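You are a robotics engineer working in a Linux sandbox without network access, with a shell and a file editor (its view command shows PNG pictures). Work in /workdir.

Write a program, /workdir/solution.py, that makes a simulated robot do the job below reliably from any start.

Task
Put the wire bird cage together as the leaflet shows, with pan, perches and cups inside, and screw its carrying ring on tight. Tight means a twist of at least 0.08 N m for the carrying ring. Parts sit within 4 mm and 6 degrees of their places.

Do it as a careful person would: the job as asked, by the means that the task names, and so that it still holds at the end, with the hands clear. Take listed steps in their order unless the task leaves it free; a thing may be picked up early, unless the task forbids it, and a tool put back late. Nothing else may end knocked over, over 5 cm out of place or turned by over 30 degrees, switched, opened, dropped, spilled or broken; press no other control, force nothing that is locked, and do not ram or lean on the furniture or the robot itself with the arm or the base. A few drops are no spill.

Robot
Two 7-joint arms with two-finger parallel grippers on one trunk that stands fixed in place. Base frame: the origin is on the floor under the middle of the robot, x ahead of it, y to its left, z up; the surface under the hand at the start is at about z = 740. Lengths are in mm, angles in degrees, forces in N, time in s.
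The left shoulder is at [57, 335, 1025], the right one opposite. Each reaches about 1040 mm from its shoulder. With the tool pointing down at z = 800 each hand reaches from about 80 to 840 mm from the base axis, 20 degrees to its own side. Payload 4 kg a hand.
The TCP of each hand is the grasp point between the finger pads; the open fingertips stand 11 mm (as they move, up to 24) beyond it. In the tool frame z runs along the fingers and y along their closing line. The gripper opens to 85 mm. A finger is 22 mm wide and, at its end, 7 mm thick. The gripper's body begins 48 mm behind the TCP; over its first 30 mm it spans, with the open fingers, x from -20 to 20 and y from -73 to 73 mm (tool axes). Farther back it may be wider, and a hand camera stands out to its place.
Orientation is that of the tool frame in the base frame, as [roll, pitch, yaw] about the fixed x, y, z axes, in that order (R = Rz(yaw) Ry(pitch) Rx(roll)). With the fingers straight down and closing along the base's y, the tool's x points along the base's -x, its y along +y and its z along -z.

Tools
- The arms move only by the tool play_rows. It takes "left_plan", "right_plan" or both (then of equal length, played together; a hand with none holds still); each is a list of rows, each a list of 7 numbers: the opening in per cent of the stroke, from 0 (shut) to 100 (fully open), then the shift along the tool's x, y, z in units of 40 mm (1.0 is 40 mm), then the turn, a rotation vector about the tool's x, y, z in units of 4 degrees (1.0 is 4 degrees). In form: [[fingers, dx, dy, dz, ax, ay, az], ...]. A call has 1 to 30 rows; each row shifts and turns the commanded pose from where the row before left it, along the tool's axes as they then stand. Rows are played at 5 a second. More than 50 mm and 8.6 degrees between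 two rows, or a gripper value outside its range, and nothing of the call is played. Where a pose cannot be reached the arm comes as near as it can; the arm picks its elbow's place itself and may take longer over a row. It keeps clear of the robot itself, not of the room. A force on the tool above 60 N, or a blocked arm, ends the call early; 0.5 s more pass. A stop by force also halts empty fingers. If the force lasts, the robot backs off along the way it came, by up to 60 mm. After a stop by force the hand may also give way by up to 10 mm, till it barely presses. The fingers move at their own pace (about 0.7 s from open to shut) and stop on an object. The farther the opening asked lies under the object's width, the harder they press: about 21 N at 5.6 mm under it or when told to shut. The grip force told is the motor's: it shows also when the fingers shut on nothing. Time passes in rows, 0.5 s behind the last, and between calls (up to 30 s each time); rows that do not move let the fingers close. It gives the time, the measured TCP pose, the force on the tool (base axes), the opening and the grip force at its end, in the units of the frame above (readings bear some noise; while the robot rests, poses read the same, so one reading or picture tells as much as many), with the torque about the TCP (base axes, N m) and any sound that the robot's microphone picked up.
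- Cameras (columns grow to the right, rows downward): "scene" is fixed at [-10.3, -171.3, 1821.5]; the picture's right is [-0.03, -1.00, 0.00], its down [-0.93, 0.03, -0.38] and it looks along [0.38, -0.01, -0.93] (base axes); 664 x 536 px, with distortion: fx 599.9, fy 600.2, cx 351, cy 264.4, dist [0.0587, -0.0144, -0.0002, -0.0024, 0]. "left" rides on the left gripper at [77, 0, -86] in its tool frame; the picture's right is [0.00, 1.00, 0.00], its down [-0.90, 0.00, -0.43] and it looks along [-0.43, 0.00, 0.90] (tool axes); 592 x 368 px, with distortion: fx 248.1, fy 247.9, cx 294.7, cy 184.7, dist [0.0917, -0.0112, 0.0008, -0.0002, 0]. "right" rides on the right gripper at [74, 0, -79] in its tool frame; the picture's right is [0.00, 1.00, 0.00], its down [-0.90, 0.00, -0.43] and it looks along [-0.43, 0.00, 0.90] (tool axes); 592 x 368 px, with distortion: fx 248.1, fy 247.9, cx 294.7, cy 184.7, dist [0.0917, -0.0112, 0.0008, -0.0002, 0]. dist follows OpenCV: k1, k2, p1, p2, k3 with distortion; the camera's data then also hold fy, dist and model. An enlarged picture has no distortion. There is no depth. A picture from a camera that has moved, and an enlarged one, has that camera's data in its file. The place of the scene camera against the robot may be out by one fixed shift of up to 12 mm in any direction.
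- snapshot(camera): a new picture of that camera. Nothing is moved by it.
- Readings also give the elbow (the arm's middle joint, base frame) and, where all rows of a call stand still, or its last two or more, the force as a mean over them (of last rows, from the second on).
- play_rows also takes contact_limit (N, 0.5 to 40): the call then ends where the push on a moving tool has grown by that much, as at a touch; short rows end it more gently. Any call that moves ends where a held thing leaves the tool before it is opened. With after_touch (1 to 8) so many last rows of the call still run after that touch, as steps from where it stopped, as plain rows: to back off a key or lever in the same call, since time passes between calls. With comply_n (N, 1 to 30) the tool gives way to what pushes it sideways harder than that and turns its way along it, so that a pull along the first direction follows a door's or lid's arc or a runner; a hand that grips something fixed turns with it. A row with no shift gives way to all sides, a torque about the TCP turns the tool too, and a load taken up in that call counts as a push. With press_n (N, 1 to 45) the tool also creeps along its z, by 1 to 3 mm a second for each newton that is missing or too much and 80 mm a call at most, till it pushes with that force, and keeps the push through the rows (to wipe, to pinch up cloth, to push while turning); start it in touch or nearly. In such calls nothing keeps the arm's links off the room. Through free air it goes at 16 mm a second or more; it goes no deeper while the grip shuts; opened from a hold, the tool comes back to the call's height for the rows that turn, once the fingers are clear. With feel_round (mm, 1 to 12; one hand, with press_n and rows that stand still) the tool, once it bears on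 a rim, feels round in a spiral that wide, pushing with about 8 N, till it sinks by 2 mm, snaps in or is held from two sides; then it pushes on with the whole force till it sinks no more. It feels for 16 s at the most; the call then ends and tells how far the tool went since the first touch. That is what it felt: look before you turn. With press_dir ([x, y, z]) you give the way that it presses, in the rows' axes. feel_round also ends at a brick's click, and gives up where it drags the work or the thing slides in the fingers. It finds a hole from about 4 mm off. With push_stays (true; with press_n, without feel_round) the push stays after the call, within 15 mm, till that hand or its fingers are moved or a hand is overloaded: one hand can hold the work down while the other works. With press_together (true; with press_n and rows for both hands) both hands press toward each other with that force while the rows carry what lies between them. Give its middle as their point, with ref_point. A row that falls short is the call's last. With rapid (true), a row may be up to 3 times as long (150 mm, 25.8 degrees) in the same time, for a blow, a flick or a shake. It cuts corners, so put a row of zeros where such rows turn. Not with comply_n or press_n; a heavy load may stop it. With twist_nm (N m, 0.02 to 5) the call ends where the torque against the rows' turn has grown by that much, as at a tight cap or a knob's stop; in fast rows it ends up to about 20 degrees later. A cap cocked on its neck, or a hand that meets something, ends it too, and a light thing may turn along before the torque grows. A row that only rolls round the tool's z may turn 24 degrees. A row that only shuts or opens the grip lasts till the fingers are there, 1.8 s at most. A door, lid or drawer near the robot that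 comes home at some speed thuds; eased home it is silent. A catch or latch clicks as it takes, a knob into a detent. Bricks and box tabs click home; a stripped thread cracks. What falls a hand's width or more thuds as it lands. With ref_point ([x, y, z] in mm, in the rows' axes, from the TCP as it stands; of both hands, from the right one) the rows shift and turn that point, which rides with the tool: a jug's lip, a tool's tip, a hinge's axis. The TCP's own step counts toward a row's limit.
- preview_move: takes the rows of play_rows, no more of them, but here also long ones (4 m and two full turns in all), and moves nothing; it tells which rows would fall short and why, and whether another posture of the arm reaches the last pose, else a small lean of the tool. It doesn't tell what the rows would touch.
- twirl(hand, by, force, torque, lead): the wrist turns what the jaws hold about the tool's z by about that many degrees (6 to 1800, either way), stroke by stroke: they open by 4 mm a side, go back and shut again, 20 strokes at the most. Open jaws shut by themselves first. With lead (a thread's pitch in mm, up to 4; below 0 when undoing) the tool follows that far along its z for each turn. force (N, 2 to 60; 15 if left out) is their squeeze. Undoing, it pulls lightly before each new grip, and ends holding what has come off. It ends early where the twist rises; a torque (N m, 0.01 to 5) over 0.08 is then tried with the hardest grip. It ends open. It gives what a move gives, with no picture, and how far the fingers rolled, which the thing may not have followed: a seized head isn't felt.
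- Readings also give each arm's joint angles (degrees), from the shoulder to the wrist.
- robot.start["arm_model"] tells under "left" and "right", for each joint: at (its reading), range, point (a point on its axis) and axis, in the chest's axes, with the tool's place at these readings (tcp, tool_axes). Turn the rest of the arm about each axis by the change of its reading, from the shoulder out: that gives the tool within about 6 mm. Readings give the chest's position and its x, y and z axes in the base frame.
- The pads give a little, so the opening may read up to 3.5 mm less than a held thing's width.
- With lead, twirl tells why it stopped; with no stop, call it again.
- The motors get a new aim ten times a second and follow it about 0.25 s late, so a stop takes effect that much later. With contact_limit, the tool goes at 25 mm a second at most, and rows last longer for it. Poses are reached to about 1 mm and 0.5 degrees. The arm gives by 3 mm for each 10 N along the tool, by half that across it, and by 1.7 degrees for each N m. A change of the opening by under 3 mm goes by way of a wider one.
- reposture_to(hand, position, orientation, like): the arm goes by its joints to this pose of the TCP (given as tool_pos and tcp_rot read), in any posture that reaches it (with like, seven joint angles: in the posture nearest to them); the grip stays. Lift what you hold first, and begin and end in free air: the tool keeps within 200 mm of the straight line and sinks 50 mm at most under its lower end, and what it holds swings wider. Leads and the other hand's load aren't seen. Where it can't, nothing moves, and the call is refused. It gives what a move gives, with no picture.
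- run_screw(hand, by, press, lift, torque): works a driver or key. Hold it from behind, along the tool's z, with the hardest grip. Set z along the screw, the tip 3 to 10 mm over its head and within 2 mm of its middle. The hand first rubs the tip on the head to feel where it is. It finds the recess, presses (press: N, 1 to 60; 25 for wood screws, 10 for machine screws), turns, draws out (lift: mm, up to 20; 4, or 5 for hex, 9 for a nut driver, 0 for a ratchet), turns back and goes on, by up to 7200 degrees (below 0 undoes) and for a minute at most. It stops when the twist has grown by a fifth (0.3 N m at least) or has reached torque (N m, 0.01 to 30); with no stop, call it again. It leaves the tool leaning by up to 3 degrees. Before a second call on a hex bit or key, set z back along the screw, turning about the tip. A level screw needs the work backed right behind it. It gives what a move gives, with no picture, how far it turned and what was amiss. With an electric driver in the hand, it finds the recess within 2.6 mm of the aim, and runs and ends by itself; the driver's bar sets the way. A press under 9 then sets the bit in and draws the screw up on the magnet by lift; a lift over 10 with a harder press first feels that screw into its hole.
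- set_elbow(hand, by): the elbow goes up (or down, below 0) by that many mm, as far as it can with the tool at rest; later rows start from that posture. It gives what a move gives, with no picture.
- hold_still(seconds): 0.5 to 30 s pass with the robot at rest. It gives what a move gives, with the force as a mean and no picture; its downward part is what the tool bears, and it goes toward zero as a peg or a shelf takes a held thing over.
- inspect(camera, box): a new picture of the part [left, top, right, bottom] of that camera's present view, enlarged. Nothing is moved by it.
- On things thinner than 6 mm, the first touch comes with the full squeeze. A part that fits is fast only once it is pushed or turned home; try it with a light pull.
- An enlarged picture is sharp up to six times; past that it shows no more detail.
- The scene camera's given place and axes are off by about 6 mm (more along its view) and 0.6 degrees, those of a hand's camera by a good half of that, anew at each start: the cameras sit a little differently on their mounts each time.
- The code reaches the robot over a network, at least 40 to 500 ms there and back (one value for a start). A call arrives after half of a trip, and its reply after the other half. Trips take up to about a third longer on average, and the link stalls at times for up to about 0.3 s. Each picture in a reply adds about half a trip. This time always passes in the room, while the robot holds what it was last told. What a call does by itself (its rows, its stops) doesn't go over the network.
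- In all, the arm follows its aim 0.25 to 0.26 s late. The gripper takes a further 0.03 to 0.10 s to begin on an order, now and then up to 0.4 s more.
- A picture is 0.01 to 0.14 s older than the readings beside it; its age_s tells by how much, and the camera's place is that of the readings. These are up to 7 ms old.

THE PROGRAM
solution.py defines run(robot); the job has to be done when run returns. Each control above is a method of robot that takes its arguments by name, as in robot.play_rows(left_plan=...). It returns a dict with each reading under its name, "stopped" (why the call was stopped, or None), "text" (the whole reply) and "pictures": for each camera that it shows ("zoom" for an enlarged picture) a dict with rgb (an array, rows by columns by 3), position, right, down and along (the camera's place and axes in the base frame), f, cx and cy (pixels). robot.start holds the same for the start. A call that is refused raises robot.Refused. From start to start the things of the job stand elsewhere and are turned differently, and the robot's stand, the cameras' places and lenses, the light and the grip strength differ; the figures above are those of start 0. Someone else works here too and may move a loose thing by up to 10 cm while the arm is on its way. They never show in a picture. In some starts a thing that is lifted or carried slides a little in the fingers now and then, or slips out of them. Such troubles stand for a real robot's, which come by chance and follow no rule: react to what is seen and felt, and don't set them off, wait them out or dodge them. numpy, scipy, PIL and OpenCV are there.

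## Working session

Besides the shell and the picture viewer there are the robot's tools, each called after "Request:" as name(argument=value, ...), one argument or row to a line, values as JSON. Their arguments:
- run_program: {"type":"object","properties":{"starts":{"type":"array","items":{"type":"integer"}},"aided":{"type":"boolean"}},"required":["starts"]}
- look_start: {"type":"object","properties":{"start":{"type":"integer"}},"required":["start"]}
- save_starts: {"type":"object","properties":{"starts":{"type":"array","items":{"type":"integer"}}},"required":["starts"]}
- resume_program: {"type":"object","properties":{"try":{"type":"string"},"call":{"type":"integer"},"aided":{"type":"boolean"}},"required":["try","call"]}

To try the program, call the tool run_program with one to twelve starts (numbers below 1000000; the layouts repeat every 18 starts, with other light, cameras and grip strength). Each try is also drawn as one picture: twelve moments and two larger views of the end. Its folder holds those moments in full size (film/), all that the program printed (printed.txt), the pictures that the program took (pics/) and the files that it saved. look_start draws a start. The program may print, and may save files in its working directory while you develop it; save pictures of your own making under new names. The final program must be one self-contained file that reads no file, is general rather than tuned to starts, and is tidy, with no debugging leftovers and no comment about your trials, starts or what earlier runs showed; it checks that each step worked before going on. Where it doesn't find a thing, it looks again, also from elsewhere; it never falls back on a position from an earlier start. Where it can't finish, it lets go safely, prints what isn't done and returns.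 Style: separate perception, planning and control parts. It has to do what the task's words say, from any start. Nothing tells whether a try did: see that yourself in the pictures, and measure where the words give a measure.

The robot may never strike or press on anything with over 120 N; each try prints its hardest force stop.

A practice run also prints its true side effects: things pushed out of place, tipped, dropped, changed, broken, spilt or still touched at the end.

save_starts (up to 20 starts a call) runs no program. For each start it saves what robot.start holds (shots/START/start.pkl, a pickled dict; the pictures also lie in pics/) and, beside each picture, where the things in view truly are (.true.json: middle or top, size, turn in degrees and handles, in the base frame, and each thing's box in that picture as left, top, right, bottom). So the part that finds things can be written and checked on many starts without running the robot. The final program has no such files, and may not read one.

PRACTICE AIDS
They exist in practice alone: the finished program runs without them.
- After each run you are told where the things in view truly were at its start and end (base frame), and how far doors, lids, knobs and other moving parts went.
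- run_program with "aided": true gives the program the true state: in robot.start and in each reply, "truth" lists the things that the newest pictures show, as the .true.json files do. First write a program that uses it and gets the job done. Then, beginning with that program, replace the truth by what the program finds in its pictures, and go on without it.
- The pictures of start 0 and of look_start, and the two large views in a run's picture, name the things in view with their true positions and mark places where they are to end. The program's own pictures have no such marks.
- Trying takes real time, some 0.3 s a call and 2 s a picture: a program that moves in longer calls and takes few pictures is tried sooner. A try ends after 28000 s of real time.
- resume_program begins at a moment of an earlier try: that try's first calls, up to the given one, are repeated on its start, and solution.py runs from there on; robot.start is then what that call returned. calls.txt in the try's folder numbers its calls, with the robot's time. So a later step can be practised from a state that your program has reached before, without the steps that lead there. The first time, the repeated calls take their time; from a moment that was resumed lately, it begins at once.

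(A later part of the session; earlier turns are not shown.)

```bash
cd /workdir && ls runs | tail -20 && wc -l solution.py && python3 dev/lint.py; diff -rq src dev/src_045; ls runs/045_start186
```

```text
044_start148
044_start151
044_start161
044_start163
044_start167
044_start171
044_start178
044_start179
045_start184
045_start185
045_start186
045_start187
045_start188
045_start189
045_start190
045_start191
045_start192
045_start193
045_start194
045_start195
2316 solution.py
2316 lines; 0 long; 0 triple blanks
calls.txt
film
film.png
pics
printed.txt
solution.py
```

View /workdir/runs/045_start186/film.png

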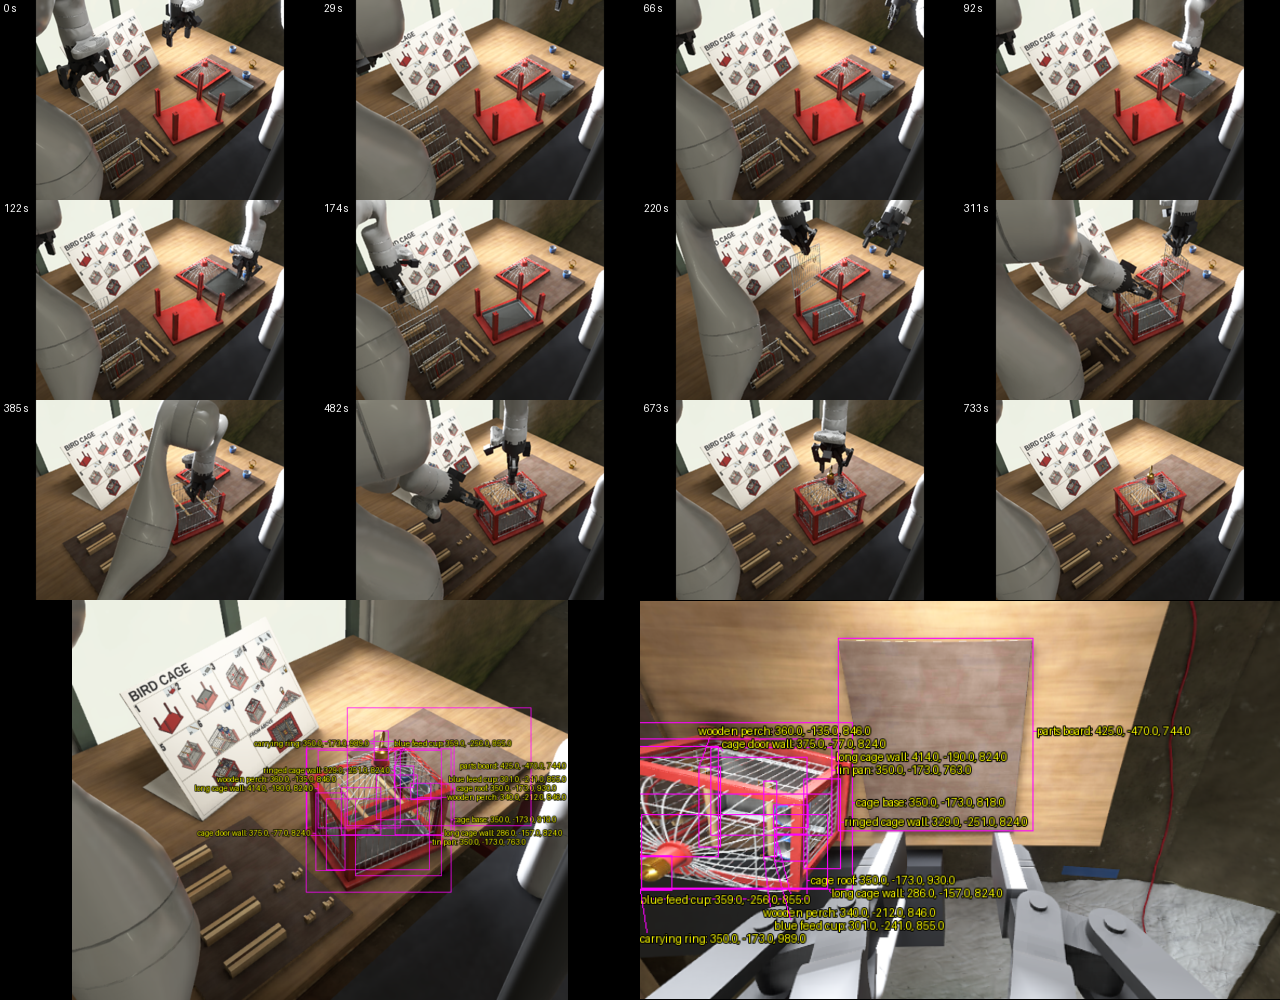

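```bash
cd /workdir && cat runs/045_start186/printed.txt; cmp solution.py runs/045_start186/solution.py && echo same; ls runs/045_start186/film
```

```text
Setback: the pan has slipped out of the fingers.
Setback: the carrying ring has slipped out of the fingers.
same
00_0s.png
01_29s.png
02_66s.png
03_92s.png
04_122s.png
05_174s.png
06_220s.png
07_311s.png
08_385s.png
09_482s.png
10_673s.png
11_733s.png
```

Request:
run_program(
  starts=[196,197,198,199,200,201,202,203,204,205,206,207],
)

```text
start 196: the program ran to its end; ended at 727 s after 442 calls; force stops 0; side effects: none; picture: runs/046_start196/film.png
truly, at the start (base frame, mm): cage base middle [461.0, -170.0, 818.0], turned -90.0 degrees; tin pan middle [328.0, -378.0, 758.0], turned -177.0 degrees; cage roof middle [519.0, -426.0, 791.0], turned -89.0 degrees; long cage wall middle [565.0, 156.0, 819.0], turned -95.0 degrees; long cage wall middle [495.0, 162.0, 819.0], turned -95.0 degrees; ringed cage wall middle [418.0, 169.0, 817.0], turned -95.0 degrees; cage door wall middle [322.0, 177.0, 819.0], turned -95.0 degrees; wooden perch middle [343.0, 68.0, 764.0], turned -95.0 degrees; blue feed cup middle [264.0, -584.0, 757.0], turned -107.0 degrees; wooden perch middle [340.0, 25.0, 764.0], turned -95.0 degrees; blue feed cup middle [316.0, -656.0, 756.0], turned 84.0 degrees; carrying ring middle [494.0, -698.0, 765.0], turned -4.0 degrees; leaflet middle [745.0, -138.0, 873.0], turned -88.0 degrees; parts board middle [429.0, 133.0, 755.0], turned -95.0 degrees; parts board middle [445.0, -453.0, 744.0], turned -89.0 degrees
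truly, at the end (base frame, mm): cage base middle [461.0, -170.0, 818.0], turned -90.0 degrees; tin pan middle [462.0, -169.0, 763.0], turned -90.0 degrees; cage roof middle [461.0, -169.0, 930.0], turned -90.0 degrees; long cage wall middle [395.0, -170.0, 824.0], turned -90.0 degrees; long cage wall middle [527.0, -170.0, 824.0], turned 90.0 degrees; ringed cage wall middle [462.0, -250.0, 824.0], turned 0.0 degrees; cage door wall middle [461.0, -69.0, 824.0], turned -180.0 degrees; wooden perch middle [462.0, -210.0, 846.0], turned -90.0 degrees; blue feed cup middle [431.0, -247.0, 855.0], turned -5.0 degrees; wooden perch middle [461.0, -130.0, 846.0], turned -90.0 degrees; blue feed cup middle [492.0, -246.0, 855.0], turned 145.0 degrees; carrying ring middle [461.0, -169.0, 989.0], turned 106.0 degrees; parts board middle [445.0, -453.0, 744.0], turned -89.0 degrees

start 197: the program ran to its end; ended at 825 s after 418 calls; force stops 0; side effects: none; picture: runs/046_start197/film.png
truly, at the start (base frame, mm): cage base middle [568.0, -165.0, 818.0], turned -88.0 degrees; tin pan middle [427.0, -435.0, 758.0], turned -90.0 degrees; cage roof middle [600.0, -445.0, 791.0], turned -90.0 degrees; long cage wall middle [650.0, 162.0, 819.0], turned -88.0 degrees; long cage wall middle [580.0, 160.0, 819.0], turned -88.0 degrees; ringed cage wall middle [502.0, 158.0, 817.0], turned -88.0 degrees; cage door wall middle [406.0, 155.0, 819.0], turned -88.0 degrees; wooden perch middle [440.0, 49.0, 764.0], turned -88.0 degrees; blue feed cup middle [623.0, -664.0, 756.0], turned -63.0 degrees; wooden perch middle [441.0, 6.0, 764.0], turned -88.0 degrees; blue feed cup middle [404.0, -249.0, 756.0], turned 29.0 degrees; carrying ring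 middle [432.0, -649.0, 765.0], turned -37.0 degrees; parts board middle [518.0, 123.0, 755.0], turned -88.0 degrees; parts board middle [525.0, -470.0, 744.0], turned -90.0 degrees; leaflet middle [873.0, -120.0, 873.0], turned -87.0 degrees
truly, at the end (base frame, mm): cage base middle [569.0, -164.0, 818.0], turned -88.0 degrees; tin pan middle [570.0, -163.0, 763.0], turned -88.0 degrees; cage roof middle [569.0, -164.0, 930.0], turned -88.0 degrees; long cage wall middle [503.0, -167.0, 824.0], turned -88.0 degrees; long cage wall middle [635.0, -162.0, 824.0], turned 92.0 degrees; ringed cage wall middle [565.0, -84.0, 824.0], turned -178.0 degrees; cage door wall middle [573.0, -264.0, 824.0], turned 2.0 degrees; wooden perch middle [568.0, -125.0, 846.0], turned -88.0 degrees; blue feed cup middle [535.0, -89.0, 855.0], turned -7.0 degrees; wooden perch middle [571.0, -205.0, 846.0], turned -88.0 degrees; blue feed cup middle [596.0, -86.0, 855.0], turned -12.0 degrees; carrying ring middle [569.0, -164.0, 989.0], turned 106.0 degrees; parts board middle [525.0, -470.0, 744.0], turned -90.0 degrees

start 198: the program ran to its end; ended at 827 s after 458 calls; force stops 0; side effects: none; picture: runs/046_start198/film.png
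truly, at the start (base frame, mm): cage base middle [468.0, -182.0, 818.0], turned -94.0 degrees; tin pan middle [327.0, -435.0, 758.0], turned -90.0 degrees; cage roof middle [534.0, -520.0, 791.0], turned -175.0 degrees; long cage wall middle [568.0, 143.0, 819.0], turned -98.0 degrees; long cage wall middle [499.0, 152.0, 819.0], turned -98.0 degrees; ringed cage wall middle [422.0, 163.0, 817.0], turned -98.0 degrees; cage door wall middle [327.0, 175.0, 819.0], turned -98.0 degrees; wooden perch middle [342.0, 65.0, 764.0], turned -98.0 degrees; blue feed cup middle [301.0, -643.0, 756.0], turned -180.0 degrees; wooden perch middle [336.0, 23.0, 764.0], turned -98.0 degrees; blue feed cup middle [285.0, -187.0, 756.0], turned -51.0 degrees; carrying ring middle [538.0, -713.0, 765.0], turned 26.0 degrees; leaflet middle [738.0, -155.0, 873.0], turned -87.0 degrees; parts board middle [431.0, 126.0, 755.0], turned -98.0 degrees; parts board middle [425.0, -470.0, 744.0], turned -90.0 degrees
truly, at the end (base frame, mm): cage base middle [468.0, -182.0, 818.0], turned -94.0 degrees; tin pan middle [468.0, -182.0, 763.0], turned -94.0 degrees; cage roof middle [468.0, -181.0, 930.0], turned -94.0 degrees; long cage wall middle [402.0, -177.0, 824.0], turned -94.0 degrees; long cage wall middle [534.0, -186.0, 824.0], turned 86.0 degrees; ringed cage wall middle [463.0, -262.0, 824.0], turned -4.0 degrees; cage door wall middle [475.0, -82.0, 824.0], turned 176.0 degrees; wooden perch middle [466.0, -221.0, 846.0], turned -94.0 degrees; blue feed cup middle [433.0, -256.0, 855.0], turned -125.0 degrees; wooden perch middle [471.0, -142.0, 846.0], turned -94.0 degrees; blue feed cup middle [493.0, -260.0, 855.0], turned -79.0 degrees; carrying ring middle [468.0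, -181.0, 989.0], turned -64.0 degrees; parts board middle [425.0, -470.0, 744.0], turned -90.0 degrees

start 199: the program ran to its end; ended at 749 s after 450 calls; force stops 0; side effects: none; picture: runs/046_start199/film.png
truly, at the start (base frame, mm): cage base middle [532.0, -153.0, 818.0], turned -174.0 degrees; tin pan middle [377.0, -385.0, 758.0], turned -90.0 degrees; cage roof middle [550.0, -395.0, 791.0], turned -90.0 degrees; long cage wall middle [604.0, 208.0, 819.0], turned -95.0 degrees; long cage wall middle [534.0, 215.0, 819.0], turned -95.0 degrees; ringed cage wall middle [456.0, 222.0, 817.0], turned -95.0 degrees; cage door wall middle [361.0, 231.0, 819.0], turned -95.0 degrees; wooden perch middle [381.0, 121.0, 764.0], turned -95.0 degrees; blue feed cup middle [342.0, -618.0, 756.0], turned -104.0 degrees; wooden perch middle [377.0, 79.0, 764.0], turned -95.0 degrees; blue feed cup middle [365.0, -529.0, 765.0], turned -165.0 degrees; carrying ring middle [651.0, -609.0, 765.0], turned 167.0 degrees; parts board middle [467.0, 186.0, 755.0], turned -95.0 degrees; parts board middle [475.0, -420.0, 744.0], turned -90.0 degrees; leaflet middle [795.0, -148.0, 873.0], turned -89.0 degrees
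truly, at the end (base frame, mm): cage base middle [532.0, -153.0, 818.0], turned -174.0 degrees; tin pan middle [532.0, -153.0, 763.0], turned 6.0 degrees; cage roof middle [531.0, -153.0, 930.0], turned 5.0 degrees; long cage wall middle [539.0, -219.0, 824.0], turned 6.0 degrees; long cage wall middle [525.0, -87.0, 824.0], turned -174.0 degrees; ringed cage wall middle [611.0, -145.0, 824.0], turned 96.0 degrees; cage door wall middle [432.0, -164.0, 824.0], turned -84.0 degrees; wooden perch middle [572.0, -150.0, 846.0], turned -174.0 degrees; blue feed cup middle [606.0, -116.0, 855.0], turned -32.0 degrees; wooden perch middle [492.0, -157.0, 846.0], turned -174.0 degrees; blue feed cup middle [612.0, -175.0, 855.0], turned -116.0 degrees; carrying ring middle [531.0, -153.0, 989.0], turned -70.0 degrees; parts board middle [475.0, -420.0, 744.0], turned -90.0 degrees

start 200: the program ran to its end; ended at 889 s after 445 calls; force stops 0; side effects: none; picture: runs/046_start200/film.png
truly, at the start (base frame, mm): cage base middle [449.0, -84.0, 818.0], turned -91.0 degrees; tin pan middle [342.0, -364.0, 758.0], turned -85.0 degrees; cage roof middle [575.0, -454.0, 789.0], turned 76.0 degrees; long cage wall middle [577.0, 297.0, 819.0], turned -88.0 degrees; long cage wall middle [507.0, 294.0, 819.0], turned -88.0 degrees; ringed cage wall middle [290.0, 5.0, 761.0], turned 85.0 degrees; cage door wall middle [334.0, 288.0, 819.0], turned -88.0 degrees; wooden perch middle [368.0, 182.0, 764.0], turned -88.0 degrees; blue feed cup middle [292.0, -159.0, 756.0], turned 20.0 degrees; wooden perch middle [369.0, 139.0, 764.0], turned -88.0 degrees; blue feed cup middle [391.0, -616.0, 756.0], turned 124.0 degrees; carrying ring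 middle [306.0, -546.0, 774.0], turned 23.0 degrees; parts board middle [445.0, 257.0, 755.0], turned -88.0 degrees
truly, at the end (base frame, mm): cage base middle [449.0, -83.0, 818.0], turned -91.0 degrees; tin pan middle [450.0, -83.0, 763.0], turned -92.0 degrees; cage roof middle [450.0, -82.0, 930.0], turned 89.0 degrees; long cage wall middle [383.0, -82.0, 824.0], turned -91.0 degrees; long cage wall middle [516.0, -85.0, 824.0], turned 89.0 degrees; ringed cage wall middle [447.0, -163.0, 824.0], turned -1.0 degrees; cage door wall middle [452.0, 17.0, 824.0], turned 179.0 degrees; wooden perch middle [448.0, -124.0, 846.0], turned -91.0 degrees; blue feed cup middle [417.0, -160.0, 855.0], turned 72.0 degrees; wooden perch middle [451.0, -44.0, 846.0], turned -91.0 degrees; blue feed cup middle [477.0, -161.0, 855.0], turned -166.0 degrees; carrying ring middle [450.0, -82.0, 989.0], turned 118.0 degrees; parts board middle [443.0, -390.0, 744.0], turned -85.0 degrees

start 201: the program ran to its end; ended at 698 s after 433 calls; force stops 0; side effects: none; picture: runs/046_start201/film.png
truly, at the start (base frame, mm): cage base middle [395.0, -168.0, 818.0], turned -164.0 degrees; tin pan middle [351.0, -469.0, 758.0], turned -93.0 degrees; cage roof middle [567.0, -619.0, 789.0], turned 61.0 degrees; long cage wall middle [563.0, 176.0, 819.0], turned -89.0 degrees; long cage wall middle [493.0, 175.0, 819.0], turned -89.0 degrees; ringed cage wall middle [415.0, 174.0, 817.0], turned -89.0 degrees; cage door wall middle [319.0, 172.0, 819.0], turned -89.0 degrees; wooden perch middle [351.0, 66.0, 764.0], turned -89.0 degrees; blue feed cup middle [298.0, -640.0, 765.0], turned 13.0 degrees; wooden perch middle [352.0, 23.0, 764.0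], turned -89.0 degrees; blue feed cup middle [380.0, -673.0, 756.0], turned 34.0 degrees; carrying ring middle [226.0, -453.0, 765.0], turned -89.0 degrees; parts board middle [430.0, 139.0, 755.0], turned -89.0 degrees; leaflet middle [754.0, -180.0, 873.0], turned -95.0 degrees
truly, at the end (base frame, mm): cage base middle [395.0, -168.0, 818.0], turned -164.0 degrees; tin pan middle [396.0, -168.0, 763.0], turned 16.0 degrees; cage roof middle [395.0, -167.0, 930.0], turned -164.0 degrees; long cage wall middle [377.0, -104.0, 824.0], turned -164.0 degrees; long cage wall middle [414.0, -231.0, 824.0], turned 16.0 degrees; ringed cage wall middle [319.0, -190.0, 824.0], turned -74.0 degrees; cage door wall middle [491.0, -140.0, 824.0], turned 106.0 degrees; wooden perch middle [357.0, -178.0, 846.0], turned -164.0 degrees; blue feed cup middle [330.0, -218.0, 855.0], turned 86.0 degrees; wooden perch middle [434.0, -157.0, 846.0], turned -164.0 degrees; blue feed cup middle [314.0, -160.0, 855.0], turned 118.0 degrees; carrying ring middle [395.0, -167.0, 989.0], turned 121.0 degrees; parts board middle [447.0, -509.0, 744.0], turned -93.0 degrees

start 202: the program ran to its end; ended at 742 s after 438 calls; force stops 0; side effects: none; picture: runs/046_start202/film.png
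truly, at the start (base frame, mm): cage base middle [543.0, -194.0, 818.0], turned -175.0 degrees; tin pan middle [330.0, -371.0, 758.0], turned 91.0 degrees; cage roof middle [632.0, -503.0, 791.0], turned 169.0 degrees; long cage wall middle [609.0, 117.0, 819.0], turned -99.0 degrees; long cage wall middle [540.0, 127.0, 819.0], turned -99.0 degrees; ringed cage wall middle [463.0, 139.0, 817.0], turned -99.0 degrees; cage door wall middle [368.0, 153.0, 819.0], turned -99.0 degrees; wooden perch middle [382.0, 43.0, 764.0], turned -99.0 degrees; blue feed cup middle [289.0, -601.0, 757.0], turned 91.0 degrees; wooden perch middle [376.0, 0.0, 764.0], turned -99.0 degrees; blue feed cup middle [601.0, -697.0, 756.0], turned -79.0 degrees; carrying ring middle [388.0, -723.0, 765.0], turned 158.0 degrees; parts board middle [472.0, 102.0, 755.0], turned -99.0 degrees; parts board middle [475.0, -470.0, 744.0], turned -90.0 degrees
truly, at the end (base frame, mm): cage base middle [543.0, -194.0, 818.0], turned -175.0 degrees; tin pan middle [544.0, -193.0, 763.0], turned 6.0 degrees; cage roof middle [543.0, -194.0, 930.0], turned -175.0 degrees; long cage wall middle [537.0, -129.0, 824.0], turned -175.0 degrees; long cage wall middle [550.0, -260.0, 824.0], turned 6.0 degrees; ringed cage wall middle [464.0, -202.0, 824.0], turned -85.0 degrees; cage door wall middle [643.0, -185.0, 824.0], turned 95.0 degrees; wooden perch middle [583.0, -191.0, 846.0], turned -174.0 degrees; blue feed cup middle [469.0, -232.0, 855.0], turned -15.0 degrees; wooden perch middle [503.0, -197.0, 846.0], turned -174.0 degrees; blue feed cup middle [464.0, -171.0, 855.0], turned -20.0 degrees; carrying ring middle [543.0, -194.0, 989.0], turned -70.0 degrees; parts board middle [475.0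, -470.0, 744.0], turned -90.0 degrees

start 203: the program ran to its end; ended at 686 s after 439 calls; force stops 0; side effects: none; picture: runs/046_start203/film.png
truly, at the start (base frame, mm): cage base middle [579.0, -27.0, 818.0], turned 179.0 degrees; tin pan middle [419.0, -378.0, 758.0], turned -86.0 degrees; cage roof middle [592.0, -376.0, 791.0], turned -86.0 degrees; long cage wall middle [652.0, 283.0, 819.0], turned -87.0 degrees; long cage wall middle [582.0, 280.0, 819.0], turned -87.0 degrees; ringed cage wall middle [504.0, 276.0, 817.0], turned -87.0 degrees; cage door wall middle [408.0, 271.0, 819.0], turned -87.0 degrees; wooden perch middle [444.0, 165.0, 764.0], turned -87.0 degrees; blue feed cup middle [518.0, -616.0, 756.0], turned -161.0 degrees; wooden perch middle [446.0, 122.0, 764.0], turned -87.0 degrees; blue feed cup middle [699.0, -592.0, 756.0], turned 70.0 degrees; carrying ring middle [545.0, -548.0, 774.0], turned -105.0 degrees; parts board middle [520.0, 241.0, 755.0], turned -87.0 degrees; parts board middle [519.0, -406.0, 744.0], turned -86.0 degrees; leaflet middle [823.0, -43.0, 873.0], turned -87.0 degrees
truly, at the end (base frame, mm): cage base middle [580.0, -26.0, 818.0], turned 179.0 degrees; tin pan middle [580.0, -26.0, 763.0], turned 179.0 degrees; cage roof middle [580.0, -26.0, 930.0], turned -2.0 degrees; long cage wall middle [578.0, -92.0, 824.0], turned -1.0 degrees; long cage wall middle [581.0, 40.0, 824.0], turned 179.0 degrees; ringed cage wall middle [500.0, -25.0, 824.0], turned -91.0 degrees; cage door wall middle [680.0, -29.0, 824.0], turned 89.0 degrees; wooden perch middle [540.0, -24.0, 846.0], turned 179.0 degrees; blue feed cup middle [504.0, 5.0, 855.0], turned -70.0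 degrees; wooden perch middle [620.0, -27.0, 846.0], turned 179.0 degrees; blue feed cup middle [502.0, -55.0, 855.0], turned 125.0 degrees; carrying ring middle [580.0, -26.0, 989.0], turned 117.0 degrees; parts board middle [519.0, -406.0, 744.0], turned -86.0 degrees
Setback: the roof is not where it was.

start 204: the program ran to its end; ended at 701 s after 457 calls; force stops 0; side effects: none; picture: runs/046_start204/film.png
truly, at the start (base frame, mm): cage base middle [349.0, -173.0, 818.0], turned -105.0 degrees; tin pan middle [327.0, -435.0, 758.0], turned -90.0 degrees; cage roof middle [500.0, -445.0, 791.0], turned -90.0 degrees; long cage wall middle [552.0, 155.0, 819.0], turned -91.0 degrees; long cage wall middle [482.0, 156.0, 819.0], turned -91.0 degrees; ringed cage wall middle [405.0, 158.0, 817.0], turned -91.0 degrees; cage door wall middle [309.0, 161.0, 819.0], turned -91.0 degrees; wooden perch middle [336.0, 53.0, 764.0], turned -91.0 degrees; blue feed cup middle [529.0, -718.0, 756.0], turned 165.0 degrees; wooden perch middle [335.0, 10.0, 764.0], turned -91.0 degrees; blue feed cup middle [339.0, -567.0, 765.0], turned -153.0 degrees; carrying ring middle [374.0, -673.0, 765.0], turned 14.0 degrees; parts board middle [418.0, 123.0, 755.0], turned -91.0 degrees; leaflet middle [774.0, -126.0, 873.0], turned -78.0 degrees
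truly, at the end (base frame, mm): cage base middle [348.0, -172.0, 818.0], turned -105.0 degrees; tin pan middle [349.0, -174.0, 763.0], turned -105.0 degrees; cage roof middle [349.0, -171.0, 930.0], turned -105.0 degrees; long cage wall middle [284.0, -156.0, 824.0], turned -105.0 degrees; long cage wall middle [412.0, -188.0, 824.0], turned 75.0 degrees; ringed cage wall middle [328.0, -250.0, 824.0], turned -15.0 degrees; cage door wall middle [374.0, -75.0, 824.0], turned 165.0 degrees; wooden perch middle [357.0, -133.0, 846.0], turned -104.0 degrees; blue feed cup middle [300.0, -240.0, 855.0], turned -126.0 degrees; wooden perch middle [338.0, -211.0, 846.0], turned -104.0 degrees; blue feed cup middle [358.0, -255.0, 855.0], turned -101.0 degrees; carrying ring middle [349.0, -171.0, 989.0], turned -60.0 degrees; parts board middle [425.0, -470.0, 744.0], turned -90.0 degrees
Setback: the pan has slipped out of the fingers.

start 205: the program ran to its end; ended at 833 s after 438 calls; force stops 0; side effects: none; picture: runs/046_start205/film.png
truly, at the start (base frame, mm): cage base middle [380.0, -169.0, 818.0], turned -163.0 degrees; tin pan middle [351.0, -429.0, 758.0], turned -90.0 degrees; cage roof middle [524.0, -440.0, 791.0], turned -90.0 degrees; long cage wall middle [576.0, 152.0, 819.0], turned -95.0 degrees; long cage wall middle [506.0, 158.0, 819.0], turned -95.0 degrees; ringed cage wall middle [428.0, 165.0, 817.0], turned -95.0 degrees; cage door wall middle [333.0, 173.0, 819.0], turned -95.0 degrees; wooden perch middle [354.0, 64.0, 764.0], turned -95.0 degrees; blue feed cup middle [380.0, -574.0, 765.0], turned -91.0 degrees; wooden perch middle [350.0, 21.0, 764.0], turned -95.0 degrees; blue feed cup middle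 [442.0, -687.0, 756.0], turned 127.0 degrees; carrying ring middle [435.0, -647.0, 756.0], turned 28.0 degrees; parts board middle [440.0, 129.0, 755.0], turned -95.0 degrees; leaflet middle [769.0, -205.0, 873.0], turned -89.0 degrees; parts board middle [449.0, -464.0, 744.0], turned -90.0 degrees
truly, at the end (base frame, mm): cage base middle [381.0, -168.0, 818.0], turned -163.0 degrees; tin pan middle [381.0, -169.0, 763.0], turned 17.0 degrees; cage roof middle [382.0, -168.0, 930.0], turned 17.0 degrees; long cage wall middle [362.0, -105.0, 824.0], turned -163.0 degrees; long cage wall middle [401.0, -231.0, 824.0], turned 17.0 degrees; ringed cage wall middle [305.0, -192.0, 824.0], turned -73.0 degrees; cage door wall middle [477.0, -139.0, 824.0], turned 107.0 degrees; wooden perch middle [419.0, -156.0, 846.0], turned -163.0 degrees; blue feed cup middle [316.0, -220.0, 855.0], turned -36.0 degrees; wooden perch middle [343.0, -181.0, 846.0], turned -163.0 degrees; blue feed cup middle [299.0, -162.0, 855.0], turned -147.0 degrees; carrying ring middle [382.0, -168.0, 989.0], turned -58.0 degrees; parts board middle [449.0, -464.0, 744.0], turned -90.0 degrees

start 206: the program ran to its end; ended at 750 s after 451 calls; force stops 0; side effects: none; picture: runs/046_start206/film.png
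truly, at the start (base frame, mm): cage base middle [463.0, -165.0, 818.0], turned 169.0 degrees; tin pan middle [346.0, -440.0, 758.0], turned -93.0 degrees; cage roof middle [518.0, -460.0, 791.0], turned -93.0 degrees; long cage wall middle [550.0, 177.0, 819.0], turned -82.0 degrees; long cage wall middle [481.0, 168.0, 819.0], turned -82.0 degrees; ringed cage wall middle [404.0, 158.0, 817.0], turned -82.0 degrees; cage door wall middle [309.0, 145.0, 819.0], turned -82.0 degrees; wooden perch middle [353.0, 43.0, 764.0], turned -82.0 degrees; blue feed cup middle [245.0, -566.0, 756.0], turned -23.0 degrees; wooden perch middle [358.0, 1.0, 764.0], turned -82.0 degrees; blue feed cup middle [387.0, -648.0, 756.0], turned 55.0 degrees; carrying ring middle [436.0, -706.0, 765.0], turned 39.0 degrees; leaflet middle [770.0, -184.0, 873.0], turned -94.0 degrees; parts board middle [423.0, 125.0, 755.0], turned -82.0 degrees; parts board middle [442.0, -481.0, 744.0], turned -93.0 degrees
truly, at the end (base frame, mm): cage base middle [464.0, -167.0, 818.0], turned 168.0 degrees; tin pan middle [465.0, -170.0, 763.0], turned -11.0 degrees; cage roof middle [465.0, -167.0, 930.0], turned -12.0 degrees; long cage wall middle [451.0, -232.0, 824.0], turned -12.0 degrees; long cage wall middle [478.0, -103.0, 824.0], turned 168.0 degrees; ringed cage wall middle [386.0, -151.0, 824.0], turned -102.0 degrees; cage door wall middle [562.0, -187.0, 824.0], turned 78.0 degrees; wooden perch middle [504.0, -174.0, 846.0], turned 168.0 degrees; blue feed cup middle [396.0, -122.0, 855.0], turned -57.0 degrees; wooden perch middle [426.0, -158.0, 846.0], turned 168.0 degrees; blue feed cup middle [384.0, -181.0, 855.0], turned -53.0 degrees; carrying ring middle [465.0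, -167.0, 989.0], turned -72.0 degrees; parts board middle [442.0, -481.0, 744.0], turned -93.0 degrees

start 207: the program ran to its end; ended at 962 s after 475 calls; force stops 0; side effects: none; picture: runs/046_start207/film.png
truly, at the start (base frame, mm): cage base middle [540.0, -184.0, 818.0], turned 83.0 degrees; tin pan middle [379.0, -446.0, 758.0], turned -91.0 degrees; cage roof middle [552.0, -459.0, 791.0], turned -91.0 degrees; long cage wall middle [623.0, 141.0, 819.0], turned -95.0 degrees; long cage wall middle [553.0, 146.0, 819.0], turned -95.0 degrees; ringed cage wall middle [475.0, 153.0, 817.0], turned -95.0 degrees; cage door wall middle [380.0, 160.0, 819.0], turned -95.0 degrees; wooden perch middle [401.0, 51.0, 764.0], turned -95.0 degrees; blue feed cup middle [282.0, -580.0, 757.0], turned -123.0 degrees; wooden perch middle [398.0, 8.0, 764.0], turned -95.0 degrees; blue feed cup middle [348.0, -680.0, 756.0], turned 152.0 degrees; carrying ring middle [535.0, -624.0, 774.0], turned -177.0 degrees; parts board middle [487.0, 117.0, 755.0], turned -95.0 degrees
truly, at the end (base frame, mm): cage base middle [540.0, -184.0, 818.0], turned 83.0 degrees; tin pan middle [540.0, -184.0, 763.0], turned -97.0 degrees; cage roof middle [540.0, -184.0, 930.0], turned -98.0 degrees; long cage wall middle [475.0, -176.0, 824.0], turned -97.0 degrees; long cage wall middle [605.0, -193.0, 824.0], turned 83.0 degrees; ringed cage wall middle [550.0, -105.0, 824.0], turned 173.0 degrees; cage door wall middle [527.0, -284.0, 824.0], turned -7.0 degrees; wooden perch middle [546.0, -145.0, 846.0], turned -97.0 degrees; blue feed cup middle [579.0, -111.0, 855.0], turned 20.0 degrees; wooden perch middle [535.0, -224.0, 846.0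], turned -97.0 degrees; blue feed cup middle [520.0, -104.0, 855.0], turned -129.0 degrees; carrying ring middle [540.0, -184.0, 989.0], turned -67.0 degrees; parts board middle [476.0, -483.0, 744.0], turned -91.0 degrees
Setback: the pan cannot be got at.
Setback: the left hand cannot make room.
Setback: the roof is not where it was.
```

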